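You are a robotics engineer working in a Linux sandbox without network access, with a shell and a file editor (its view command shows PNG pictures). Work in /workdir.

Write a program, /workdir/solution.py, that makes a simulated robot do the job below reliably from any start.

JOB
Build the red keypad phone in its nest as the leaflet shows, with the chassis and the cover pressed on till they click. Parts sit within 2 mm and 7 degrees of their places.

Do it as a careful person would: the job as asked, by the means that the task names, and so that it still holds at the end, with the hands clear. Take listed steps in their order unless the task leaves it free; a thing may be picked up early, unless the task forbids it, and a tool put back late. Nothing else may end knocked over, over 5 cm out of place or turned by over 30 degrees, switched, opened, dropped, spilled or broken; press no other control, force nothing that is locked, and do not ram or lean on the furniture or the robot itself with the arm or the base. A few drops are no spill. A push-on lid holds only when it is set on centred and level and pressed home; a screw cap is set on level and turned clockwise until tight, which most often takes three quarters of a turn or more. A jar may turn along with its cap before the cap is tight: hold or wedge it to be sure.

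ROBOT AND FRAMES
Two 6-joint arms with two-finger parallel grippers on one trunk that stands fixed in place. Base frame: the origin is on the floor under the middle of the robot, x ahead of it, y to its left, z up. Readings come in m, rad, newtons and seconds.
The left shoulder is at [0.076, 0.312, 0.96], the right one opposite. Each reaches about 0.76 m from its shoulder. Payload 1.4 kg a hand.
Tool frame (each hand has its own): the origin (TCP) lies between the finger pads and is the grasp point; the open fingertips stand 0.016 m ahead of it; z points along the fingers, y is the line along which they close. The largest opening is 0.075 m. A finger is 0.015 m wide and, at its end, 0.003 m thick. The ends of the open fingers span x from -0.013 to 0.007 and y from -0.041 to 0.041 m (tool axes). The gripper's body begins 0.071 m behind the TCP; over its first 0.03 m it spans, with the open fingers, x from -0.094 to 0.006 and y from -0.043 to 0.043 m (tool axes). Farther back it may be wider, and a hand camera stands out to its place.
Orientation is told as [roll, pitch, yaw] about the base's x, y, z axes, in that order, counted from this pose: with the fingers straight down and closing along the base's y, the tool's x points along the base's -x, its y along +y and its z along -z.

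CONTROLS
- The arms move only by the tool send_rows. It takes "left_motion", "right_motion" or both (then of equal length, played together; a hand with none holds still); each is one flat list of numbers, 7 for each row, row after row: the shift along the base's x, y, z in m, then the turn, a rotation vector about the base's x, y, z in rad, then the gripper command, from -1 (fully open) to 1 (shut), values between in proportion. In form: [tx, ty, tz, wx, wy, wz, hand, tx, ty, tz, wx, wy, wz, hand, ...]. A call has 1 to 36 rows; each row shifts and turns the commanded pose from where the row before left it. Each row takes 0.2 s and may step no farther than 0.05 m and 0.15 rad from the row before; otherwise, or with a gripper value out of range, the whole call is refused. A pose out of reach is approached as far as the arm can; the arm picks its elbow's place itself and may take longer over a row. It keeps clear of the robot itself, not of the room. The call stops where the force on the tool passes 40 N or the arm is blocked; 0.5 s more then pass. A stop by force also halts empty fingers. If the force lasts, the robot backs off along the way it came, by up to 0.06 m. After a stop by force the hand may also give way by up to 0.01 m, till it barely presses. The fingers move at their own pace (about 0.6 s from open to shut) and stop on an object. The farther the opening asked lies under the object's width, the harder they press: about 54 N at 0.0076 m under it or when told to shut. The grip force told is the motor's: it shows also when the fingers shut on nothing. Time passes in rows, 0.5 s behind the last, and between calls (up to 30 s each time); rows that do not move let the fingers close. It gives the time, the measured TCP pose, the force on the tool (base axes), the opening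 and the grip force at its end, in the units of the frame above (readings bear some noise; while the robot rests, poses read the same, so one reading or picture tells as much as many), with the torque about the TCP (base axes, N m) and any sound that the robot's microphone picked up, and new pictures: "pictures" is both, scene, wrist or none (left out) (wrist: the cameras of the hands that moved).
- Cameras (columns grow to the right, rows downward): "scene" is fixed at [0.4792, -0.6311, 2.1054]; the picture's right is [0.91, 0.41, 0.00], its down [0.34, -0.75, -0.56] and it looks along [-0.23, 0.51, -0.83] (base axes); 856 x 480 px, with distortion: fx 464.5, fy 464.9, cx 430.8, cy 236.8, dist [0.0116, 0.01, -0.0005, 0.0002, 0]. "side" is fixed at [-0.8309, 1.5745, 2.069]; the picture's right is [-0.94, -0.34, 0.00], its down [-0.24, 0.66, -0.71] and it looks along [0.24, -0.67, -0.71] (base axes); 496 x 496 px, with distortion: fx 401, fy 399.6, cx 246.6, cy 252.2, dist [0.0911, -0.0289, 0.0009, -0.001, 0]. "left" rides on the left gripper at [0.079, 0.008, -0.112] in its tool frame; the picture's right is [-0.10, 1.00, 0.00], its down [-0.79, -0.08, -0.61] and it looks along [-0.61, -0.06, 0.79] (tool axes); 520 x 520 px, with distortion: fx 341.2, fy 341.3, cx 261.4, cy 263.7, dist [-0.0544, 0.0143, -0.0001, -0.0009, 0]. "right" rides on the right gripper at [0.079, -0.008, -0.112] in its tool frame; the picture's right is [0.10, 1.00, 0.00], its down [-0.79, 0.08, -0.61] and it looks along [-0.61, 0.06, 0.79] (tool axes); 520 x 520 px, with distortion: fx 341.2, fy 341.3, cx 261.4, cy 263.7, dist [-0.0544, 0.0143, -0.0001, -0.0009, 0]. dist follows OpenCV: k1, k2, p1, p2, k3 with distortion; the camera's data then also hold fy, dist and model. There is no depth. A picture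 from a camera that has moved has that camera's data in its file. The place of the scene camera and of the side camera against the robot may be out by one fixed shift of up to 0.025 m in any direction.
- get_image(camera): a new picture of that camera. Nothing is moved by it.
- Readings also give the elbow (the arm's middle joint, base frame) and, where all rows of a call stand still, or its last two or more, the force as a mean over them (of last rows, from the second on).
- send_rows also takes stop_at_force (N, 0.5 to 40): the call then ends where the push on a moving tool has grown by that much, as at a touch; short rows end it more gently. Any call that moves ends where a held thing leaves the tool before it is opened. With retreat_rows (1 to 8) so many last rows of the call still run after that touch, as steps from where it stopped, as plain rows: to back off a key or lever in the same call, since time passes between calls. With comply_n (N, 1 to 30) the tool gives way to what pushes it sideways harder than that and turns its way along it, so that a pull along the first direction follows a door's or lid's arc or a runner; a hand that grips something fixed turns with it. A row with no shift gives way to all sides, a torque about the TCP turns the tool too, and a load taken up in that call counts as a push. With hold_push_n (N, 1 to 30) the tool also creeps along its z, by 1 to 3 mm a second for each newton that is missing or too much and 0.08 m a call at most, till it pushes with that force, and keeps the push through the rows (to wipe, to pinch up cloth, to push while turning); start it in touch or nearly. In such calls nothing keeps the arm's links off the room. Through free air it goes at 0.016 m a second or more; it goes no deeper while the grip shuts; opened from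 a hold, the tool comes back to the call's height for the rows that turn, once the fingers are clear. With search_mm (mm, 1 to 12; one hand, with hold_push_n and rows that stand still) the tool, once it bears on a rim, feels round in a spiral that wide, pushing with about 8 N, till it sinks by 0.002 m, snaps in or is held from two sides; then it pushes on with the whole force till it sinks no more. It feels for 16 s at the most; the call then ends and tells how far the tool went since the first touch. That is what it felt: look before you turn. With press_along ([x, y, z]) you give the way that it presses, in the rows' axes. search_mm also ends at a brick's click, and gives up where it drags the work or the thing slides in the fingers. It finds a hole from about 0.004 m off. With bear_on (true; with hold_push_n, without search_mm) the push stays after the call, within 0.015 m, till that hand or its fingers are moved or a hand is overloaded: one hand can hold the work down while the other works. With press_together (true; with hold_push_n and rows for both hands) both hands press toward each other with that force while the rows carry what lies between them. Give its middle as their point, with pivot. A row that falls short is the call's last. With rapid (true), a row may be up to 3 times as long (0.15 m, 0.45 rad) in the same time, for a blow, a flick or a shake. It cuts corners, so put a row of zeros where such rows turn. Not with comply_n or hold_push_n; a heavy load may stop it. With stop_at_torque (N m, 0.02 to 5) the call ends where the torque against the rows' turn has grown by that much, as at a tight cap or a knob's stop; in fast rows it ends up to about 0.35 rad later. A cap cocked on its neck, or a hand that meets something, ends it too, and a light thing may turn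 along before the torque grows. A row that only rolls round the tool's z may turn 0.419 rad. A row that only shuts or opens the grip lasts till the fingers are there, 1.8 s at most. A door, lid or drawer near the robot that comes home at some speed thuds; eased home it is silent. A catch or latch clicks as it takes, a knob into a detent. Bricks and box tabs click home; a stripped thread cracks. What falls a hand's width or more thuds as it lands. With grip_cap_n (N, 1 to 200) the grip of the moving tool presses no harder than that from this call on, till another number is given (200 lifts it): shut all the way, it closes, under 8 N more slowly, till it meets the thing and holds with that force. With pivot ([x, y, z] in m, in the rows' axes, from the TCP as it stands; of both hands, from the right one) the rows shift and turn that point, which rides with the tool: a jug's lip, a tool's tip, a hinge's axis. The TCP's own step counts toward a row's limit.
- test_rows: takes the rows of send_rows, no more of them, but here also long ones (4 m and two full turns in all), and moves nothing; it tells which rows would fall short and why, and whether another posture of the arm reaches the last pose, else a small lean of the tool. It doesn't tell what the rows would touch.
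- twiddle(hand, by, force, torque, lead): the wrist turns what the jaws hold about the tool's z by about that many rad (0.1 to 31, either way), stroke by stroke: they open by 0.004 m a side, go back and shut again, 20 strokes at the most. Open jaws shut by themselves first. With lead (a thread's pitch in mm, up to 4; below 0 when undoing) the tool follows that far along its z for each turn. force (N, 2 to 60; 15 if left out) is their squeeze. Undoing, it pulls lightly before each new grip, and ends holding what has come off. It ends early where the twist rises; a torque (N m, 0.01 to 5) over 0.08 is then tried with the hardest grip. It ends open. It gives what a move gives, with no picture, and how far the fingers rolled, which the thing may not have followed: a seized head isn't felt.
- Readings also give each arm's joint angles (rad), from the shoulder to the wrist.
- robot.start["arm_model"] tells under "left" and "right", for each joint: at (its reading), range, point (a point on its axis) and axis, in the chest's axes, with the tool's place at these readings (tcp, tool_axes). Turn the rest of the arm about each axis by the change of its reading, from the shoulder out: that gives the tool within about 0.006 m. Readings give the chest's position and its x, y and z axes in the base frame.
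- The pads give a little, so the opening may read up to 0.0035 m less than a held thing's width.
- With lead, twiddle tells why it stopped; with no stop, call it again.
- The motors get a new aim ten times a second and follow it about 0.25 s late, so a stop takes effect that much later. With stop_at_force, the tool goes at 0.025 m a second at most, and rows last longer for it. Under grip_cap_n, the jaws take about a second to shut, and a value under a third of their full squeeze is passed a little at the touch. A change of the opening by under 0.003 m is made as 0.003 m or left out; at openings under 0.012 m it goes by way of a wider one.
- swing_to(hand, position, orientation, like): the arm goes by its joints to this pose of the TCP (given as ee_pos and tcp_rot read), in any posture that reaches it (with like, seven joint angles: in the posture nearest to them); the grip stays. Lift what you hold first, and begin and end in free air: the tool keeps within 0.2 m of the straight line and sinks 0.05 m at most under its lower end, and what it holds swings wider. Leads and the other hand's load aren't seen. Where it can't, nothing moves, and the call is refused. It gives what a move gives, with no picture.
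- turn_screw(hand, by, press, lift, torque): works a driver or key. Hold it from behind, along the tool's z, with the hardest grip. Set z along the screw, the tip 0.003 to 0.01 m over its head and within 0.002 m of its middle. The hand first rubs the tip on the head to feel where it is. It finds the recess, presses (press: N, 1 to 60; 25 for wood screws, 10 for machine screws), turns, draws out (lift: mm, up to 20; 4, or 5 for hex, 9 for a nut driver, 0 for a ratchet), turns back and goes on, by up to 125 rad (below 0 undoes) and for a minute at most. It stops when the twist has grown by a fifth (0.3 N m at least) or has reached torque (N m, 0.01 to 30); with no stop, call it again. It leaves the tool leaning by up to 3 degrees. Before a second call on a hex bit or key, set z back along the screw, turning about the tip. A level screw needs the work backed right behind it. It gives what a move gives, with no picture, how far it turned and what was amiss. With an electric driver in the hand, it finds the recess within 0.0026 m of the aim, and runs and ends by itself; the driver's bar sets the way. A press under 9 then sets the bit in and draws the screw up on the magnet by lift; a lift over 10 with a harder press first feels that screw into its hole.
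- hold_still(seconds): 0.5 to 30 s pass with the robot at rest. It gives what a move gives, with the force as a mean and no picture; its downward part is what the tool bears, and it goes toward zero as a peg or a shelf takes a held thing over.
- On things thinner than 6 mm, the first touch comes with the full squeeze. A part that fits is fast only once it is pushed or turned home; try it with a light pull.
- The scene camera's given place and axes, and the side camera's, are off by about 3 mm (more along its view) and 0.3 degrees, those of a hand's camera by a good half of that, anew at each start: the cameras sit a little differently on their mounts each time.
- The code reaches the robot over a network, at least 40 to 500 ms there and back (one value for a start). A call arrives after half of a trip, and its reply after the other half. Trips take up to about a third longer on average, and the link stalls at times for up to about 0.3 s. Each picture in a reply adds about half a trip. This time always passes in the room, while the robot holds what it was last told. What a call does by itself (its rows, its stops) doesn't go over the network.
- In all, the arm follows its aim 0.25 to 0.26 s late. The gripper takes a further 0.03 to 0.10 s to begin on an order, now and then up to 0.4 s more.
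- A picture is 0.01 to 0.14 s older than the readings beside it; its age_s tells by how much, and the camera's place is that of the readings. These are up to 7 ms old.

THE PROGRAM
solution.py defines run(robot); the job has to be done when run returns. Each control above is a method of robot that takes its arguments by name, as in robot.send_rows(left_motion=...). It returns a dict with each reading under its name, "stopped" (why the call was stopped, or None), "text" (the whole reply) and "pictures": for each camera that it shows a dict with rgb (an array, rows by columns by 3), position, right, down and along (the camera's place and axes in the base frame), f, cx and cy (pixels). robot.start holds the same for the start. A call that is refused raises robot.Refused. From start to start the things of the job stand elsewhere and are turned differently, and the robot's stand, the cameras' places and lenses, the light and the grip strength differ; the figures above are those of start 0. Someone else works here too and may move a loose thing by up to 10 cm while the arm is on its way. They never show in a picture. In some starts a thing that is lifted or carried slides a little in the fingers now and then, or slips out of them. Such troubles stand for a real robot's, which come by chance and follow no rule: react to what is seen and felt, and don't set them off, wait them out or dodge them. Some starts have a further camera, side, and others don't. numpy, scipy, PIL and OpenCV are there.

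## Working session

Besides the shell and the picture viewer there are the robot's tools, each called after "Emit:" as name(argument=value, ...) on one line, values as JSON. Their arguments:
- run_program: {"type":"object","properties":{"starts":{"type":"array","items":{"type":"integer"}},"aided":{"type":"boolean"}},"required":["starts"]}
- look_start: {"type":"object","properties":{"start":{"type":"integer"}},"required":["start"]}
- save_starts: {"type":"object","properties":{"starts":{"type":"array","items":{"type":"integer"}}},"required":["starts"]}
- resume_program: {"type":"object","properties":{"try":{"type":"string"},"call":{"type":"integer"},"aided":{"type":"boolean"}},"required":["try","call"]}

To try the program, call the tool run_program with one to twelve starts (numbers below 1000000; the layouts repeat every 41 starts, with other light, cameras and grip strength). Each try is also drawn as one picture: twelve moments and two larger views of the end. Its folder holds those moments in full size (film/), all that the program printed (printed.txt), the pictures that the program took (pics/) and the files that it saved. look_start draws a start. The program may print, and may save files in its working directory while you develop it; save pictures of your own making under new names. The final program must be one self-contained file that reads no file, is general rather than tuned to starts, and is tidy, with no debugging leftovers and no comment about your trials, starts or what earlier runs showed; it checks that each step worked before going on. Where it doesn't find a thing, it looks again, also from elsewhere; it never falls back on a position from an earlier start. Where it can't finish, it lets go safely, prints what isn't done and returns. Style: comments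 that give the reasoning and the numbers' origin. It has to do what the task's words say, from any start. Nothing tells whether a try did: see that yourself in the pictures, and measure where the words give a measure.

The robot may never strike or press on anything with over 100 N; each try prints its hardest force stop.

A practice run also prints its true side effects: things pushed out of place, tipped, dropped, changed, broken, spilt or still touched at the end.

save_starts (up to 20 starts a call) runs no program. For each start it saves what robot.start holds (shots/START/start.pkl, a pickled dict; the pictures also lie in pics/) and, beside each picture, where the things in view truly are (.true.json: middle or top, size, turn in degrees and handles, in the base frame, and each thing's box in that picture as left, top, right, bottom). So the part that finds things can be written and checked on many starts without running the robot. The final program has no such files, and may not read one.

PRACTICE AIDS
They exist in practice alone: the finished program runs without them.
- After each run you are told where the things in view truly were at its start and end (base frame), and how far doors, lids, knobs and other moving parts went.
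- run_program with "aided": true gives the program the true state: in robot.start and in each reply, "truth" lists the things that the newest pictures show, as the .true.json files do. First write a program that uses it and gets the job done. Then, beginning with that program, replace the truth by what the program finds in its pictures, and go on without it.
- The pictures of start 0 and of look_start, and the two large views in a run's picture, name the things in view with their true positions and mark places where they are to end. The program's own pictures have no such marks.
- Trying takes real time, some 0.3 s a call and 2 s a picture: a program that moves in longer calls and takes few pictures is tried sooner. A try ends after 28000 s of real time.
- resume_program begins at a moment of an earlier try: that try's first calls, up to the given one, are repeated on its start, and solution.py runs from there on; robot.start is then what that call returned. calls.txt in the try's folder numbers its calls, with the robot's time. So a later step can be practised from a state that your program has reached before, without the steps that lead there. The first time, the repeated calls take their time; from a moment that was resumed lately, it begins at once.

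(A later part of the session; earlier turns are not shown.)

```bash
cd /workdir && cat src/70_job.py
```

```text
# ----------------------------------------------------------------- the job

SEATED = (0.3, 0.3, 0, 0, 0, 0.4)       # a part has some play in its seat, and so has the phone in the nest
SIDES = ((1, 0), (-1, 0), (0, 1), (0, -1))
PECKS = 6
CLICK_PUSH = 34                         # N: push fits take up to 30 N, and the robot stops itself at 40


class Job:
    """Picking, placing and pressing, each checked by the hand's camera."""

    def __init__(self, robot):
        self.world = World(robot)

    def seat_of(self, step):
        return self.world[step.host].frame @ flat_pose(*np.array(step.seat) * MM)

    def miss_of(self, step):
        """The part's place against its seat: shifts in mm and turns in degrees."""
        return step_between(self.seat_of(step), self.world[step.part].frame) / UNITS

    def pick(self, step, grip, exact):
        """Take the part; if exact, only at the grip's height."""
        world, arm, part = self.world, grip.arm, self.world[step.part]
        root = part.chain()[-1]

        def look():
            edges = world.look(arm, root, part)
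            share, alike = edges.agreement(part)[0], resemblance(edges.view, world.known, part)
            note('pick ', arm.miss(part.frame @ grip.hold), edges.agreement(part), alike)
            if share < 0.3 or alike < 0.25:
                raise Lost(part)

        world.make_way(arm)
        world.attend(arm, root)
        opening = min(grip.width + 0.012, FULL_OPENING)
        arm.travel(raised(part.frame @ grip.hold, 0.025), opening)
        look()
        arm.adjust(raised(part.frame @ grip.hold, part.shape.high[0, 2] + 0.002))
        look()
        thin = step.tip < 0
        for attempt in range(6 if thin else 4):
            # Where the height matters little, the fingertips go down till they meet the ground.
            depth = 0 if exact else (1.5 + 2 * attempt) * MM
            for _ in range(3):
                arm.reach(raised(part.frame @ grip.hold, -depth), (1.2, 1.4, 0.5), 10 if exact else 4)
                if not exact:
                    arm.relax()
                arm.fingers(None, 1)
                look()
                if (np.abs(arm.miss(part.frame @ grip.hold)) < (1.8, 2.2, 0.8 if exact else 9)).all():
                    break
            if (np.abs(arm.miss(part.frame @ grip.hold)) > 4).any() and exact:
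                break
            # Fingers that shut all the way can flip a thin part, so they stop 3 mm short of its width.
            arm.fingers(grip.width - 3 * MM if thin else 0, 6, grip_cap_n=step.squeeze)
            # The jaws centre the part between them; a thin one often jumps up with one edge as they touch.
            held, lying = inverse(arm.hand.place) @ part.frame, part.place
            held[1, 3] = 0
            doubt = (0.3, 1.5, 1, 8, 1, 1) if thin else np.maximum(part.doubt / UNITS, (1, 1, 0.1, 1, 1, 2))
            part.put(inverse(part.host.frame if part.host else np.eye(4)) @ arm.hand.place @ held, doubt, part.host)
            edges = world.look(arm, root, part)
            held = inverse(arm.hand.place) @ part.frame
            off = step_between(inverse(grip.hold), held) / UNITS
            slant = abs(step_between(lying, part.place)[3]) * grip.width / MM if thin else 0
            note('held ', off, 'slant', slant, edges.agreement(part), 'opening', (arm.opening - grip.width) / MM, arm.reply[arm.side + '_grip_force'], truth(part))
            if -(2 if thin else 3.8) * MM < arm.opening - grip.width < 2 * MM and slant < 1.5 + 0.7 * attempt and (
                    abs(off[2] - slant / 2) < 1.0 + 0.2 * attempt or not exact):
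                held[1, 3] = 0
                part.put(held, (0.2, 1, 0.2, 3, 2, 2) if grip.yaw % 180 else (1, 0.2, 0.2, 2, 3, 2), arm.hand)
                arm.load, arm.load_width = part, arm.opening
                return
            arm.fingers(opening, 3)
            part.put(lying if thin else part.place, (1, 1, 0.1, 0.1, 0.1, 2) if exact else doubt, part.host)
            look()
        raise Trouble(f'the fingers get no hold on the {part.name}')

    def let_go(self, arm, place, doubt, host):
        """Open the fingers a little and rise clear of the part."""
        part, arm.load = arm.load, None
        part.put(inverse(host.frame) @ place, doubt, host)
        arm.fingers(arm.load_width + 0.0055, 3, pictures='none')
        arm.rise(0.018, pictures='none')

    def set_down(self, arm, stage):
        """Leave the held part on the bench by the nest, for another grip."""
        world, part, nest = self.world, arm.load, self.world['nest']
        world.attend(arm, nest)
        arm.travel(raised(stage, 0.018) @ inverse(part.place))
        world.look(arm, nest, part)
        for _ in range(3):
            arm.adjust(raised(stage, -0.003) @ inverse(part.place))
            world.look(arm, nest, part)
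            note('stage', step_between(stage, part.frame) / UNITS)
            if part.frame[2, 3] < BENCH_Z + 1.5 * MM:
                break
        arm.relax()
        self.let_go(arm, flat_pose(*part.frame[:2, 3], BENCH_Z, yaw_of(part.frame)), (2, 2, 0.3, 0.3, 0.3, 5), nest)
        arm.fingers(min(arm.opening + 0.02, FULL_OPENING), 2)
        edges = world.look(arm, nest, part)
        note('staged', step_between(part.expected, part.place) / UNITS, edges.agreement(part))
        part.put(part.place, (1.5, 1.5, 0.1, 0.1, 0.1, 3), nest)

    def insert(self, step, arm):
        """Lower the held part into its seat and let go; True if it was seen to sink in.

        The soft arm comes down up to 1 mm off its aim, and a pocket has 0.6 mm of play. So a part
        that lands on the wall is slid toward the middle, and if it doesn't sink, lifted and lowered anew.
        """
        world, part, nest = self.world, arm.load, self.world['nest']

        def goal(height):
            return raised(self.seat_of(step), height * MM) @ inverse(part.place)

        def look(word):
            edges = world.look(arm, nest, part)
            note(word, self.miss_of(step), 'slid', step_between(part.expected, part.place) / UNITS, edges.agreement(part), truth(part))
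            return self.miss_of(step)

        def is_in(miss):
            # If it rests true to its seat yet high, the fingertips are on the wall and it will drop in.
            aside = np.abs(miss[:2]).max()
            turned = abs(miss[5]) * DEG * part.shape.size.max() / 2 / MM
            return (miss[2] < step.wall / 2 + 0.2 and aside < 1.4) or (aside + turned / 2 < 0.45 and miss[2] < step.wall + 2)

        world.attend(arm, nest)
        arm.travel(goal(18))
        look('over ')
        for _ in range(PECKS):
            for _ in range(3):
                arm.reach(goal(step.wall + 2.5 - min(step.tip, 0)), (0.6, 0.6, 1.0), 4)
                if np.abs(look('hover')[:2]).max() < 1.2:
                    break
            arm.adjust(goal(-1))
            miss = look('down ')
            for _ in range(2):
                if not is_in(miss) and np.abs(miss[:2]).max() < 2.5:
                    arm.shove(goal(0))
                    miss = look('slide')
            if is_in(miss):
                break
        arm.relax()
        self.let_go(arm, raised(part.frame, -miss[2] * MM), (1, 1, 0.1, 0.1, 0.1, 2), world[step.host])
        return miss[2] < step.wall / 2 + 0.2

    def drop_in(self, step, arm):
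        """Hold the card just over its holder and let it fall the last 4 mm: the fingers don't fit in."""
        world, part, nest = self.world, arm.load, self.world['nest']

        def goal(clearance):
            hand = self.seat_of(step) @ inverse(part.place)
            tips = apply(hand, [[0, side * arm.opening / 2, FINGER_END * MM] for side in (-1, 1)])
            return raised(hand, self.seat_of(step)[2, 3] + (step.wall + clearance) * MM - tips[:, 2].min())

        world.attend(arm, nest)
        arm.travel(goal(14))
        world.look(arm, nest, part)
        arm.reach(goal(3), (1, 1, 1), 2)
        for attempt in range(8):
            world.look(arm, nest, part)
            miss = self.miss_of(step)
            note('hover', miss, arm.miss(goal(1.3)), 'slid', step_between(part.expected, part.place) / UNITS, truth(part))
            if attempt and np.abs(miss[:2]).max() < 0.25 + 0.04 * attempt and abs(miss[5]) < 1 + 0.2 * attempt:
                break
            arm.reach(goal(1.3), (0.25, 0.25, 1.2), 30)
            arm.fingers(None, 2)
        self.let_go(arm, raised(part.frame, -miss[2] * MM), (1, 1, 0.1, 0.1, 0.1, 2), world[step.host])

    def side_views(self, step, grip):
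        """Two views of a seat from 50 mm to either side: one alone can't tell a raised part from a shifted one."""
        world, arm, part, views = self.world, grip.arm, self.world[step.part], []
        world.make_way(arm)
        world.attend(arm, world['nest'])
        for side in (-1, 1):
            aside = self.seat_of(step) @ flat_pose(0, 0, 0.018, grip.yaw * DEG) @ flat_pose(0.01, side * 0.05, 0, -grip.yaw * DEG)
            arm.travel(aside @ grip.hold, straight=np.linalg.norm(step_between(arm.hand.place, aside @ grip.hold)) < 0.2)
            views.append(world.look(arm, world['nest'], part).view.pin(part.host))
        return views

    def is_seated(self, step, views, sank):
        """Tell whether the part lies flat in its seat, or aslant on one of the walls."""
        world, part, seat = self.world, self.world[step.part], flat_pose(*np.array(step.seat) * MM)
        size, wall = part.shape.size[:2], step.wall * MM
        ways = [seat] + [nudged(seat, np.r_[1.3 * MM * np.array(side), wall / 2, np.arcsin(wall / size[::-1] * [side[1], -side[0]]), 0])
                         for side in SIDES]
        trials = []
        for number, way in enumerate(ways):
            part.put(way, (1, 1, 0.4, *(0.8 * MM / size[::-1] / DEG), 3), part.host)
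            slide_to_fit(views, world.known, part)
            found = fit_views(views, world.known, [part], (3.01, 2.5, 2), [part], 0.6)
            # A part that was seen to sink in most likely lies flat, so a slant has to fit clearly better.
            favour = (0.15 if sank else 0.03) * (number == 0)
            trials.append((np.mean([edges.agreement(part, 0.6)[0] for edges in found] or 0) + favour, part.place))
        share, place = max(trials, key=lambda trial: trial[0])
        part.put(place, (1.5, 1.5, 0.7, 3, 3, 4), part.host)
        miss, alike = self.miss_of(step), max(resemblance(view, world.known, part) for view in views)
        # How high its highest corner is, less the 0.3 degrees that a fit's tilt may be out.
        lift = miss[2] + np.maximum(np.abs(miss[[4, 3]]) - 0.3, 0) * DEG @ size / 2 / MM
        note('rest ', miss, 'lift', lift, np.array([trial[0] for trial in trials]) * 10, alike, truth(part))
        if share < 0.3 or alike < 0.25:
            raise Lost(part)
        if lift > 0.55 * step.wall or np.abs(miss[:2]).max() > 1.6 or abs(miss[5]) > 6:
            return False
        part.put(seat @ flat_pose(*miss[:2] * MM, 0, miss[5] * DEG), SEATED, part.host)
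        return True

    def touch(self, arm, axes, point):
        """Shut the fingers and set their tips lightly on a point; returns the hand's pose for it."""
        nest = self.world['nest']
        spot = inverse(nest.frame) @ pose(axes, point - fingertip(axes))
        arm.travel(raised(nest.frame @ spot, 0.014), straight=True, pictures='none')
        arm.fingers(0, 6, grip_cap_n=20)
        self.world.look(arm, nest)
        arm.reach(raised(nest.frame @ spot, 0.003), (1.2, 1.2, 1.5))
        arm.adjust(raised(nest.frame @ spot, -0.002), pictures='none')
        note('touch', arm.miss(nest.frame @ spot))
        return nest.frame @ spot

    def nudge(self, step, arm, side):
        """Push a part that lies aslant on a wall off it; side (x, y) tells which wall.

        A fingertip on its top would slide sooner than the part, and an upright finger would stop
        at the wall. Leaning, the fingers' flat ends make a ramp that reaches over the wall.
        """
        world, part, nest = self.world, self.world[step.part], self.world['nest']
        half, heading = np.abs(side) @ part.shape.size[:2] / 2, np.arctan2(-side[1], -side[0])
        # The ramp's foot goes 2 mm lower than the raised edge, so the ramp meets it 5.5 mm ahead.
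        level = part.shape.high[0, 2] + (step.wall - 2) * MM
        start = half + (max(0, self.miss_of(step)[:2] @ side) + 8) * MM

        def ramp(axes, distance, height=0.0):
            return self.seat_of(step) @ pose(axes, [*np.multiply(side, distance), level + height] - fingertip(axes))

        ways = [(other, axes) for other in world.arms.values()
                for axes in (tool_axes(heading, 20 * DEG), tool_axes(heading + np.pi, -20 * DEG))]
        arm, axes = max(ways, key=lambda way: min(0.15, way[0].room(ramp(way[1], start, 0.03))) + 0.05 * (way[0] is arm))
        world.make_way(arm)
        world.attend(arm, nest)
        arm.travel(ramp(axes, start, 0.016), np.clip(np.abs(side[::-1]) @ part.shape.size[:2] - 0.005, 0, 0.03))
        world.look(arm, nest)
        arm.reach(ramp(axes, start, 0.004), (1.5, 1.5, 1.5))
        arm.fingers(None, 1)
        world.look(arm, nest)
        arm.reach(ramp(axes, start), (1.2, 0.9, 0.7), 8)
        note('ramp', np.array(side), arm.side, arm.miss(ramp(axes, start)), truth(part))
        for _ in range(12):
            arm.creep(ramp(axes, half - 0.002))
            note('  at ', step_between(ramp(axes, half), arm.hand.place)[3:] / DEG, arm.miss(ramp(axes, half)), np.array(arm.reply[arm.side + '_force']))
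            if abs(arm.miss(ramp(axes, half - 0.002))[0]) < 3:
                break
        arm.relax()
        arm.adjust(ramp(axes, start, 0.005), pictures='none')
        arm.rise(0.018, pictures='none')

    def press(self, step, grip):
        """Press the middle of a part with the shut fingertips, harder and harder, till it clicks."""
        arm, part = grip.arm, self.world[step.part]
        for along in (-2.7, -30, 30):
            self.touch(arm, (part.frame @ grip.hold)[:3, :3], apply(part.frame, [along * MM, 0, part.shape.size[2]]))
            start, push, clicked = arm.aim, 0, False
            while not clicked and push < CLICK_PUSH and start[2, 3] - arm.aim[2, 3] < 0.14:
                # The arm gives about 2 mm for each newton, so these steps come up to the push from below.
                deeper = raised(arm.aim, -np.clip((CLICK_PUSH + 1 - push) * 1.5 * MM, 0.004, 0.016))
                reply = arm.send(line(arm.aim, deeper, 0.008) + [deeper] * 2, pictures='none')
                clicked = any(sound in reply['text'] for sound in ('snap', 'click'))
                push = np.inf if reply['stopped'] else reply[arm.side + '_force'][2]
                note('push ', push, (start - arm.aim)[2, 3] / MM)
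            arm.send(line(arm.aim, raised(start, 0.025), 0.02), pictures='none')
            arm.strain = np.zeros(6)
            if clicked:
                arm.fingers(FULL_OPENING, 3)
                part.put(raised(part.place, -0.7 * MM), (0.5, 0.5, 0.5, 0, 0, 0.5), part.host)
                self.world.look(arm, self.world['nest'], part)
                note('pressed', self.miss_of(step), truth(part))
                part.put(part.place, SURE, part.host)
                return
        raise Trouble(f'the {part.name} does not click')

    def fit_part(self, step, failed):
        """One try at bringing a part from where it lies into its seat; True if it lies there afterwards."""
        self.grip, stage = plan(self.world, step, self.seat_of(step), failed)
        grip = self.grip
        note('grip', *name_of(grip), 'direct' if stage is None else 'staged')
        failed.append(name_of(grip))
        self.pick(step, grip, exact=stage is None)
        failed.clear()
        if stage is not None:
            self.set_down(grip.arm, stage)
            return False
        sank = (self.drop_in if step.part == 'test card' else self.insert)(step, grip.arm)
        # A thin part can't be taken out again, so nudging is all that can be done for it.
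        tried = []
        for nudges_left in reversed(range(3 if step.tip > 0 else 9)):
            if self.is_seated(step, self.side_views(step, grip), sank):
                return True
            if nudges_left:
                # It is on the wall that it is shifted toward and that it rises toward.
                miss = self.miss_of(step)
                toward = miss[:2] + np.array([-miss[4], miss[3]]) * DEG * self.world[step.part].shape.size[:2] / (step.wall * MM)
                tried.append(max(SIDES, key=lambda side: toward @ side - 0.5 * tried.count(side)))
                self.nudge(step, grip.arm, tried[-1])
        if step.tip < 0:
            raise Stuck(f'the {step.part} does not go into its seat')
        return False

    def recover(self, step, trouble):
        """Get the hand clear and empty, and find again what was lost."""
        world, arm = self.world, self.grip.arm
        note('TROUBLE', trouble, truth(world[step.part]))
        if arm.load:
            self.set_down(arm, min(stages(world, arm.load), key=lambda stage: awkwardness(self.grip, stage)))
        arm.rise(0.02, pictures='none')
        if isinstance(trouble, Lost) and trouble.thing.name in KITS:
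            world.find(trouble.thing, [], [arm])
        if isinstance(trouble, Lost) and trouble.thing is world[step.part]:
            world.refind(arm, trouble.thing)

    def assemble(self, step):
        failed, trouble, self.grip = [], None, None
        for _ in range(10):
            try:
                if trouble:
                    self.recover(step, trouble)
                trouble = None
                if self.fit_part(step, failed):
                    break
            except Trouble as new_trouble:
                if self.grip is None or trouble and not isinstance(new_trouble, Lost):
                    raise
                trouble = new_trouble
        else:
            raise Trouble(f'the {step.part} does not go into its seat')
        if step.part in CLICKING:
            self.press(step, self.grip)
```

```bash
cd /workdir && cat src/10_geom.py src/20_shapes.py src/25_models.py src/40_arm.py
```

```text
from collections import namedtuple

import cv2
import numpy as np
from scipy.optimize import linprog
from scipy.spatial.transform import Rotation

MM = 0.001
DEG = np.pi / 180
UNITS = np.repeat([MM, DEG], 3)


# ---------------------------------------------------------------- geometry

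def turn(vector):
    return Rotation.from_rotvec(vector).as_matrix()


def turn_of(matrix):
    return Rotation.from_matrix(matrix).as_rotvec()


def pose(rotation, position):
    frame = np.eye(4)
    frame[:3, :3], frame[:3, 3] = rotation, position
    return frame


def flat_pose(x, y, z, yaw=0.0):
    return pose(turn([0, 0, yaw]), [x, y, z])


def inverse(frame):
    return pose(frame[:3, :3].T, -frame[:3, :3].T @ frame[:3, 3])


def apply(frame, points):
    return np.asarray(points) @ frame[:3, :3].T + frame[:3, 3]


def nudged(frame, step):
    """The frame after a shift step[:3] and a turn step[3:] in its own axes."""
    return frame @ pose(turn(step[3:]), step[:3])


def step_between(start, end):
    """The step for which nudged(start, step) is end."""
    relative = inverse(start) @ end
    return np.r_[relative[:3, 3], turn_of(relative[:3, :3])]


def yaw_of(frame):
    return np.arctan2(frame[1, 0], frame[0, 0])


def wrapped(angle):
    return (angle + np.pi) % (2 * np.pi) - np.pi


def nearest_turn(matrix):
    left, _, right = np.linalg.svd(matrix)
    return left @ right

# ------------------------------------------------------------------ shapes

BENCH_Z = 0.740
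BENCH, BLUE, NAVY, TEAL = (195, 180, 145), (75, 170, 210), (55, 85, 165), (45, 120, 115)
RED, ORANGE, YELLOW, GREEN = (185, 55, 50), (230, 135, 45), (235, 195, 55), (45, 125, 65)
WHITE, STEEL, PLATE, GREY = (228, 228, 218), (195, 192, 185), (165, 165, 165), (140, 142, 150)
SMOKE, SLATE, BLACK = (70, 65, 65), (60, 60, 60), (40, 40, 42)
GOLD, BRASS, LENS = (215, 170, 70), (165, 125, 40), (36, 33, 68)
SIDE_SHADE = 0.6


def slab(length, width, z0, z1, colour, at=(0, 0), radius=0.0, wall=np.inf, trust=1.0):
    """An upright block; with a wall it is open at the top, like a tray."""
    x, y = at
    return dict(low=(x - length / 2, y - width / 2, z0), high=(x + length / 2, y + width / 2, z1),
                colour=colour, radius=radius, wall=wall, trust=trust)


def patch(length, width, z, colour, at=(0, 0), radius=0.0, trust=1.0):
    return slab(length, width, z, z + 0.02, colour, at, radius, trust=trust)


def disc(diameter, z, colour, at=(0, 0), trust=1.0):
    return patch(diameter, diameter, z, colour, at, diameter / 2, trust)


def ridge(length, width, z, at):
    """The thin wall round a pocket, which shows as a dark line."""
    return patch(length, width, z, None, at, trust=0.6)


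class Shape:
    """Upright blocks with rounded corners, and points along their upper and lower rims."""

    def __init__(self, *blocks):
        self.low, self.high, self.radius, self.wall = (np.array([b[key] for b in blocks], float) * MM
                                                       for key in ('low', 'high', 'radius', 'wall'))
        self.colour = np.array([b['colour'] for b in blocks if b['colour'] is not None], float)
        self.middle = (self.low + self.high)[:, :2] / 2
        self.straight = (self.high - self.low)[:, :2] / 2 - self.radius[:, None]
        self.size = self.high.max(0) - self.low.min(0)
        rows = []
        for number, entry in enumerate(blocks):
            low, high = self.low[number, 2], self.high[number, 2]
            # A lower rim lies in its own shadow and is the less sure one.
            rims = [(high, 1.0)] + [(low, 0.4)] * int(high - low > 0.6 * MM)
            for height, trust in rims * (entry['trust'] > 0):
                for spot, along, spacing in self.rim(number):
                    rows.append([*spot, height, *along, 0, spacing, trust * entry['trust'], number])
        rows = np.array(rows)
        self.points, self.along, self.spacing, self.trust = rows[:, :3], rows[:, 3:6], rows[:, 6], rows[:, 7]
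        self.block = rows[:, 8].astype(int)
        self.lines = self.block >= len(self.colour)
        self.lot = (np.arange(len(rows)) * 0.618034) % 1

    def rim(self, number):
        middle, straight, radius = self.middle[number], self.straight[number], self.radius[number]
        spacing = np.clip((straight.max() + radius) / 12, 0.7 * MM, 4 * MM)
        for quarter in range(4):
            out = np.round([np.cos(quarter * np.pi / 2), np.sin(quarter * np.pi / 2)])
            along = np.array([-out[1], out[0]])
            half = straight @ np.abs(along) - (0.6 * MM if radius == 0 else 0)
            count = int(2 * half / spacing + 0.7)
            for share in (np.arange(count) + 0.5) / max(count, 1):
                yield middle + out * (straight + radius) + along * half * (2 * share - 1), along, spacing
            count = int(radius * np.pi / 2 / spacing + 0.3)
            for angle in (np.arange(count) + 0.5) / max(count, 1) * np.pi / 2:
                ray = out * np.cos(angle) + along * np.sin(angle)
                yield middle + (out + along) * straight + ray * radius, (-ray[1], ray[0]), spacing


FINGER_PIECES = [
    [(5.4, 0, 15.1), (-6.3, 0, 15.1), (6.3, 2.5, 15.6), (-6.3, 2.5, 15.1), (6.4, 7.4, -12.2), (6.4, 0, -12.2),
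     (-26.2, 0, -12.2)],
    [(6.4, 7.4, -12.2), (6.4, 0, -12.2), (-26.2, 0, -12.2), (6.8, 25.5, -57), (6.8, 0, -57), (-58, 0, -57),
     (-20, 27, -57)]]
FINGER_OUTLINE = [(5.39, 0, 15.09), (-6.28, 0, 15.08), (-35.6, 0, -25), (6.26, 2.51, 15.56), (6.35, 7.35, -12.16),
                  (6.74, 20.63, -45)]
BODY_BELOW = 0.29


def finger_points(points, side, opening):
    points = np.array(points, float) * MM
    points[:, 1] = side * (points[:, 1] + opening / 2)
    return points



# The parts as measured in close pictures, in mm. A part's x runs from the earpiece end of the
# phone to its microphone end, and its origin is the middle of its underside.
SHAPES = {
    'nest': Shape(slab(163.1, 91.5, 0, 7.85, PLATE, trust=0), patch(163.1, 91.5, 7.9, PLATE, trust=0.5),
                  patch(9.05, 51.9, 9.1, YELLOW, (-75.45, 0)),
                  *[slab(24.85, 4.75, 8.1, 11.5, BLACK, (x * 54.83, y * 30)) for x in (-1, 1) for y in (-1, 1)],
                  *[slab(4.45, 16.45, 8.1, 11.5, BLACK, (x * 65, y * 19.7)) for x in (-1, 1) for y in (-1, 1)]),
    'face shell': Shape(slab(124.2, 54.2, 0, 4.1, RED, radius=8, wall=1.5),
                        patch(34.8, 33.8, 2.1, SMOKE, (-23.45, 0), 1), patch(2.9, 11.8, 2.1, SMOKE, (-53.4, 0), 1.4),
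                        *[patch(6.5, 11.6, 2.1, SMOKE, (7.45 + 8.2 * row, y), 1.2)
                          for row in range(5) for y in (-13, 0, 13)]),
    'earpiece': Shape(slab(9.8, 18, 0.6, 4.5, BLACK), patch(7.85, 15.3, 5.15, STEEL),
                      *[patch(2, 2.3, 5.3, GOLD, (0, y)) for y in (-5, 5)]),
    'microphone': Shape(slab(9, 12.9, 1.1, 4.85, ORANGE), disc(5.8, 5.25, STEEL)),
    'display': Shape(slab(42, 39.9, 0, 5.05, STEEL, trust=0), patch(42, 39.9, 5.1, STEEL),
                     patch(15.7, 18, 5.35, ORANGE, (13.3, 0)), patch(3.1, 14, 5.4, BLACK, (6.9, 0))),
    'keypad': Shape(slab(44, 42, 0, 4.55, WHITE, trust=0), patch(44, 42, 4.6, WHITE), patch(2.9, 24, 5.1, GREEN, (-20, 0)),
                    *[disc(3.05, 5, GREY, (7.95 * row + 0.4, y)) for row in range(-2, 3) for y in (-13, 0, 13)]),
    'main board': Shape(slab(116.2, 47.3, 0.3, 1.25, GREEN), patch(32, 30, 3.2, STEEL, (-26, 0)),
                        patch(18, 21, 3.2, STEEL, (17, -6.5)), patch(7.7, 8.6, 2.95, STEEL, (54.1, 0))),
    'chassis': Shape(slab(124, 54, 0, 7.1, GREY, radius=8), slab(17.4, 27.6, 7.1, 11, SLATE, (-2.7, 0)),
                     slab(17.5, 27.7, 11, 11.9, STEEL, (-2.7, 0), wall=0.9),
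                     *[patch(1.7, 2.7, 11.5, GOLD, (x, y)) for x in (-5.3, -2.7, -0.1) for y in (-4, 4)],
                     *[patch(3.3, 2.1, 7.45, GOLD, (10.7, y)) for y in (-4, 0, 4)],
                     ridge(13.45, 11, 7.65, (-50.8, 15.6)), ridge(15.4, 14.8, 7.65, (-50.8, -8.2)),
                     ridge(17.3, 26, 7.65, (-33.1, 0)), ridge(12, 17.9, 7.65, (-18.3, 0)),
                     ridge(40.3, 46.1, 7.65, (28, 0)), ridge(10.4, 32, 7.65, (53.4, 0))),
    'vibration motor': Shape(slab(8.9, 16.1, 2.6, 4.2, BRASS), slab(8.9, 16.1, 0.7, 2.6, GREEN),
                             patch(5.2, 12.6, 4.45, PLATE, radius=1)),
    'torch lamp': Shape(slab(11, 9.1, 0.3, 5.45, WHITE), disc(4.2, 5.9, YELLOW)),
    'camera': Shape(slab(13, 13, 0.4, 4.85, SLATE), disc(5.7, 5.4, LENS, trust=0.6)),
    'aerial': Shape(slab(6.8, 29.9, 0.4, 5.8, ORANGE)),
    'loudspeaker': Shape(slab(14.6, 23.6, 0.5, 5.7, NAVY), patch(9.7, 19, 6.2, SLATE, radius=3.5)),
    'test card': Shape(slab(15.2, 24.85, 0.3, 0.8, TEAL), patch(15.2, 16.75, 0.85, YELLOW, (0, -4.05))),
    'small battery': Shape(slab(38.1, 44.1, 0.5, 5.75, BLACK), patch(7.3, 40.4, 6.1, YELLOW, (-13.55, 0))),
    'battery cover': Shape(slab(124, 54, 0, 8.1, RED, radius=8), disc(6.8, 9.1, WHITE, (-50.6, 15.55)),
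                           disc(9.2, 9.5, SMOKE, (-50.8, -8.2))),
}

# Each mat is a kit tray: its parts lie on risers at these spots, about 10 mm over the bench.
RISER_TOP = {'left mat': 10, 'right mat': 10.3}
KITS = {'left mat': {'face shell': (0, -108.1), 'main board': (0, -22.2), 'display': (-42.1, 56),
                     'keypad': (42.1, 56), 'earpiece': (-42.1, 122.1), 'microphone': (42.1, 122.1)},
        'right mat': {'small battery': (-56, 51.9), 'aerial': (6.1, 51.9), 'loudspeaker': (58.1, 51.9),
                      'camera': (-66.1, 120), 'torch lamp': (-22, 120), 'vibration motor': (22.1, 120),
                      'test card': (66.2, 120)}}
# A riser is about 0.8 times as long and as wide as its part.
SHAPES.update({mat: Shape(slab(190, 300, 0, 3, BLUE, radius=8),
                          *[slab(*SHAPES[name].size[:2] * 0.8 / MM, 3, RISER_TOP[mat], BLUE, spot, trust=0)
                            for name, spot in kit.items()]) for mat, kit in KITS.items()})


# -------------------------------------------------------------------- arms

DOWN = np.diag([-1.0, 1.0, -1.0])       # the tool's axes at roll = pitch = yaw = 0
JOINTS = [0, 1, 3, 4, 5, 6]             # the third of the seven readings is no joint
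FULL_OPENING = 0.075
FINGER_END = 16.3                       # mm ahead of the TCP, where the fingertips touch
TRAVEL_Z = BENCH_Z + 0.065              # the TCP's height between places: the tips pass 20 mm over the phone
# How far a joint's command runs ahead before the joint follows (friction, and play in the base joint).
SLACK = np.array([6.0, 9.0, 5.5, 5.0, 4.5, 4.0]) * 1e-3
STEADY_BEND = 0.7                       # with its elbow straighter than this (rad) the hand wanders by some mm
MOST_LAG = 0.008                        # a command this far beyond an obstacle presses with about 4 N


class Trouble(Exception):
    """A step didn't work."""


class Stuck(Exception):
    """A step didn't work, and there is no other way to try it."""


class Lost(Trouble):
    """A thing is not where it was, or has left the fingers."""

    def __init__(self, thing):
        super().__init__(f'the {thing.name} is not where it was')
        self.thing = thing


def tool_axes(yaw, lean=0.0):
    """Fingers down, closing along y at yaw 0, and leaning away from the camera about the closing axis."""
    return turn([0, 0, yaw]) @ turn([0, -lean, 0]) @ DOWN


def fingertip(axes):
    """From the TCP to where the shut fingers first touch a level top: their flat end, or its edge."""
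    ends = np.array([[6, 0, FINGER_END], [-6.3, 0, FINGER_END]]) * MM @ axes.T
    return ends[ends[:, 2] < ends[:, 2].min() + 0.7 * MM].mean(0)


def raised(frame, height):
    return flat_pose(0, 0, height) @ frame


def line(start, end, pace, least=1):
    """Frames from start (left out) to end, at most pace metres and 0.12 rad apart."""
    shift, swing = end[:3, 3] - start[:3, 3], turn_of(end[:3, :3] @ start[:3, :3].T)
    count = max(least, int(np.ceil(max(np.linalg.norm(shift) / pace, np.linalg.norm(swing) / 0.12))))
    return [pose(turn(swing * share) @ start[:3, :3], start[:3, 3] + shift * share)
            for share in np.arange(1, count + 1) / count]


class Arm:
    """One arm: its kinematics, its readings, and where its hand truly is."""

    def __init__(self, robot, side):
        self.robot, self.side = robot, side
        start, model = robot.start, robot.start['arm_model'][side]
        chest = pose(np.array(start['chest axes']).T, start['chest position'])
        self.zero, self.limits = np.array(model['at'])[JOINTS], np.array(model['range'])[JOINTS]
        self.pivots = apply(chest, np.array(model['point'])[JOINTS])
        axes = np.array(model['axis'])[JOINTS] @ chest[:3, :3].T
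        self.axes = axes / np.linalg.norm(axes, axis=1, keepdims=True)
        self.tool = chest @ pose(nearest_turn(np.array(model['tool_axes']).T), model['tcp'])
        self.hand = Thing(side + ' hand', None, np.eye(4))
        self.error = np.zeros(6)
        self.note(start)
        picture = start['pictures'][side]
        lens = pose(nearest_turn(np.c_[picture['right'], picture['down'], picture['along']]), picture['position'])
        self.camera = Thing(side + ' camera', None, inverse(self.read) @ lens, SURE, self.hand)
        self.cast = np.zeros(3)
        self.aim, self.grip, self.strain = self.read, -1.0, np.zeros(6)
        self.load, self.load_width = None, 0.0

    def forward(self, joints):
        """The tool's frame at these joint angles, and its motion per joint (shift over turn)."""
        frame, axes, pivots = np.eye(4), [], []
        for axis, pivot, rotation in zip(self.axes, self.pivots, turn(self.axes * (joints - self.zero)[:, None])):
            axes.append(frame[:3, :3] @ axis)
            pivots.append(apply(frame, pivot))
            frame = frame @ pose(rotation, pivot - rotation @ pivot)
        frame = frame @ self.tool
        return frame, np.c_[np.cross(axes, frame[:3, 3] - pivots), axes].T

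    def solve(self, frame):
        """The joint angles for a tool frame, elbow up, or None if it is out of reach."""
        joints = np.array([0, 0.7, 1.4, 0.8, np.pi / 2, 0])
        heading = np.arctan2(*(frame[:2, 3] - self.pivots[0, :2])[::-1])
        joints[0] = heading * self.axes[0, 2]
        rest = self.forward(joints)
        joints[5] = wrapped(yaw_of(frame) - yaw_of(rest[0])) * np.sign(rest[1][5, 5])
        for _ in range(25):
            now, motion = self.forward(joints)
            miss = np.r_[frame[:3, 3] - now[:3, 3], turn_of(frame[:3, :3] @ now[:3, :3].T)]
            if np.abs(miss).max() < 1e-5:
                return joints
            step = motion.T @ np.linalg.solve(motion @ motion.T + 1e-6 * np.eye(6), miss)
            joints = np.clip(joints + step * min(1, 0.5 / np.abs(step).max()), *self.limits.T)
        return None

    def room(self, frame, bend=STEADY_BEND):
        """How far (rad) the joints stay from their limits and the elbow from this bend, at a true pose."""
        joints = self.solve(self.read_of(frame))
        if joints is None:
            return -1.0
        return min((joints - self.limits[:, 0]).min(), (self.limits[:, 1] - joints).min(), (joints[2] - bend) / 2)

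    # The hand's error against its reading is nearly constant in the upright plane of the arm.

    def plane(self, frame):
        return turn([0, 0, np.arctan2(*(frame[:2, 3] - self.pivots[0, :2])[::-1])])

    def true_of(self, read, sign=1):
        plane, error = self.plane(read), sign * self.error
        return pose(turn(plane @ error[3:]) @ read[:3, :3], read[:3, 3] + plane @ error[:3])

    def read_of(self, true):
        return self.true_of(true, -1)

    def learn_error(self, read):
        plane, true = self.plane(read), self.hand.place
        self.error = np.r_[(true[:3, 3] - read[:3, 3]) @ plane, turn_of(true[:3, :3] @ read[:3, :3].T) @ plane]

    def note(self, reply):
        self.reply, self.opening = reply, reply[self.side + '_opening']
        self.read = pose(Rotation.from_euler('xyz', reply[self.side + '_tcp_rot']).as_matrix() @ DOWN,
                         reply[self.side + '_ee_pos'])
        self.hand.place = self.true_of(self.read)

    def rows(self, aims):
        """The rows that lead through these frames, and the frame that they end at."""
        rows, end = [], self.aim
        for aim in aims:
            # The robot takes rows to 0.1 mm, so the running sum is kept of the rounded ones.
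            row = np.round(np.r_[aim[:3, 3] - end[:3, 3], turn_of(aim[:3, :3] @ end[:3, :3].T)], 4)
            end = pose(turn(row[3:]) @ end[:3, :3], end[:3, 3] + row[:3])
            rows += row.tolist() + [self.grip]
        return {self.side + '_motion': rows}, end

    def send(self, aims, opening=None, **options):
        """Command these frames, one a row, and return the last reply."""
        if opening is not None:
            self.grip = float(np.clip(1 - 2 * opening / FULL_OPENING, -1, 1))
        for first in range(0, len(aims), 36):
            rows, end = self.rows(aims[first:first + 36])
            reply = self.robot.send_rows(**{**rows, 'pictures': 'wrist' if first + 36 >= len(aims) else 'none', **options})
            self.note(reply)
            halted = reply['stopped'] or 'out of reach' in reply['text']
            self.aim, self.strain = (self.read, np.zeros(6)) if halted else (end, self.strain)
            # The pads give by up to 3.5 mm; fingers that come closer, or as close as told, are empty.
            empty = max(self.load_width - 4 * MM, (1 - self.grip) / 2 * FULL_OPENING + 0.5 * MM)
            if self.load and ('left the tool' in reply['text'] or self.opening < empty):
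                part, self.load = self.load, None
                part.put(part.frame, SURE)
                raise Lost(part)
            if halted:
                break
        return reply

    def clears_body(self, *targets):
        """Whether the robot lets the arm go to these true poses, and 8 mm nearer to its trunk."""
        aims, joints = [], self.solve(self.aim)
        for target in targets:
            inward = target[:3, 3] * [-1, -1, 0]
            end = self.solve(self.read_of(flat_pose(*0.008 * inward / np.linalg.norm(inward)) @ target))
            if joints is None or end is None:
                return False
            aims += [self.forward(joints + (end - joints) * share)[0] for share in (1 / 3, 2 / 3, 1)]
            joints = end
        return 'body' not in self.robot.test_rows(**self.rows(aims)[0])['text']

    def view(self):
        picture = self.reply['pictures'].get(self.side) or self.robot.get_image(camera=self.side)['pictures'][self.side]
        view = View(picture, self.camera, self.opening)
        view.cast, view.read = self.cast, self.read
        return view

    def route(self, target):
        """Frames up to the travel height, across by the joints, and down to the true pose target."""
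        end = self.read_of(target)
        if np.linalg.norm(step_between(self.aim, end) * [1, 1, 0, 0.03, 0.03, 0.03]) < 0.02:
            return line(self.aim, end, 0.02)
        level = TRAVEL_Z - self.error[2]
        up, over = (raised(frame, max(0, level - frame[2, 3])) for frame in (self.aim, end))
        first, last = self.solve(up), self.solve(over)
        if first is None:
            up, first = self.aim, np.array(self.reply[self.side + '_joint angles'])[JOINTS]
        if last is None:
            raise Trouble('it is out of reach')
        count = int(max(np.linalg.norm(over[:3, 3] - up[:3, 3]) / 0.036,
                        (np.abs(last - first) @ [1, 0, 0.3, 0.5, 0.5, 1]) / 0.125)) + 2
        frames = line(self.aim, up, 0.015) if up[2, 3] > self.aim[2, 3] else []
        for share in np.arange(1, count + 1) / count:
            frame = self.forward(first + (last - first) * share)[0]
            frame = raised(frame, max(0, level - frame[2, 3]))
            frames += line(frames[-1] if frames else self.aim, frame, 0.045)
        return frames + (line(over, end, 0.015, 2) if over[2, 3] > end[2, 3] else [])

    def travel(self, target, opening=None, straight=False, **options):
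        """Go to the true pose target: by way of the travel height, or straight."""
        aims = line(self.aim, self.read_of(target), 0.025) if straight else self.route(target)
        before, after = (self.solve(frame) for frame in ([self.aim] + aims)[-2:])
        self.strain = np.zeros(6) if before is None or after is None else np.clip((after - before) / SLACK / 2, -1, 1)
        return self.send(aims + aims[-1:], opening, **options)

    def adjust(self, target, opening=None, **options):
        """A small move of the hand to the true pose target.

        A joint that is to move against the way it is strained gets its slack added, so that
        all joints set off together and the hand goes straight.
        """
        lag = np.clip(self.aim[:3, 3] - self.read[:3, 3], -MOST_LAG, MOST_LAG)
        frames = pose(self.aim[:3, :3], self.read[:3, 3] + lag), self.read_of(target), self.read
        commanded, wanted, now = joints = [self.solve(frame) for frame in frames]
        if any(angles is None for angles in joints):
            raise Trouble('it is out of reach')
        way = wanted - now
        want = np.tanh(way / 0.002)
        taken_up = 0.7 * (want - self.strain) * np.abs(want)
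        self.strain = self.strain + taken_up / 0.7
        start = commanded + taken_up * SLACK
        count = 1 + int(np.linalg.norm(target[:3, 3] - self.hand.place[:3, 3]) / 0.004 + np.abs(way).max() / 0.08)
        aims = [self.forward(start + way * share)[0] for share in np.arange(1, count + 1) / count]
        # A picture is a little older than the readings, so the hand rests for a row before one.
        return self.send(aims + aims[-1:] * ('pictures' not in options), opening, **options)

    def miss(self, target):
        """How far (mm) the hand is from a true pose: along and across its jaws, and in height."""
        off = self.hand.place[:3, 3] - target[:3, 3]
        across = target[:3, 1]
        return np.array([off @ np.cross(across, [0, 0, -1]), off @ across, off[2]]) / MM

    def creep(self, target):
        """One small step toward the true pose target.

        Each new aim leaves the soft arm some 0.5 mm off at random. Correcting that in full would
        only add to it, so a step makes up for less than half of the miss, and for 1.5 mm at most.
        """
        shift, swing = 0.4 * (target - self.hand.place)[:3, 3], 0.4 * turn_of(target[:3, :3] @ self.hand.place[:3, :3].T)
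        shift[:2] /= max(1, np.linalg.norm(shift[:2]) / (1.5 * MM))
        lag = np.clip((self.aim - self.read)[:3, 3] + shift, -MOST_LAG, MOST_LAG)
        self.send([pose(turn(swing) @ self.aim[:3, :3], self.read[:3, 3] + lag)], pictures='none')

    def reach(self, target, within, tries=5):
        """Move until the readings put the hand within so many mm of the target."""
        for _ in range(tries):
            if np.linalg.norm(step_between(self.hand.place, target) / UNITS) > 2.8:
                self.adjust(target, pictures='none')
            else:
                self.creep(target)
            if (np.abs(self.miss(target)) < within).all():
                break

    def shove(self, target, tries=5):
        """Slide the hand, which bears lightly on something, to the target's x and y, or till it sinks.

        Friction holds it at first; each try adds what is missing to the command, till it gives.
        """
        level = self.hand.place[2, 3]
        for _ in range(tries):
            self.adjust(raised(target, self.hand.place[2, 3] - 0.3 * MM - target[2, 3]), pictures='none')
            if self.hand.place[2, 3] < level - 1.2 * MM or np.abs(self.miss(target)[:2]).max() < 0.35:
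                break

    def rise(self, height, **options):
        return self.adjust(raised(self.hand.place, height), **options)

    def relax(self):
        """Take the strain off the joints, so that none breaks loose later."""
        self.strain = np.zeros(6)
        self.send([self.read], pictures='none')

    def fingers(self, opening, rows, **options):
        return self.send([self.aim] * rows, opening, **options)
```

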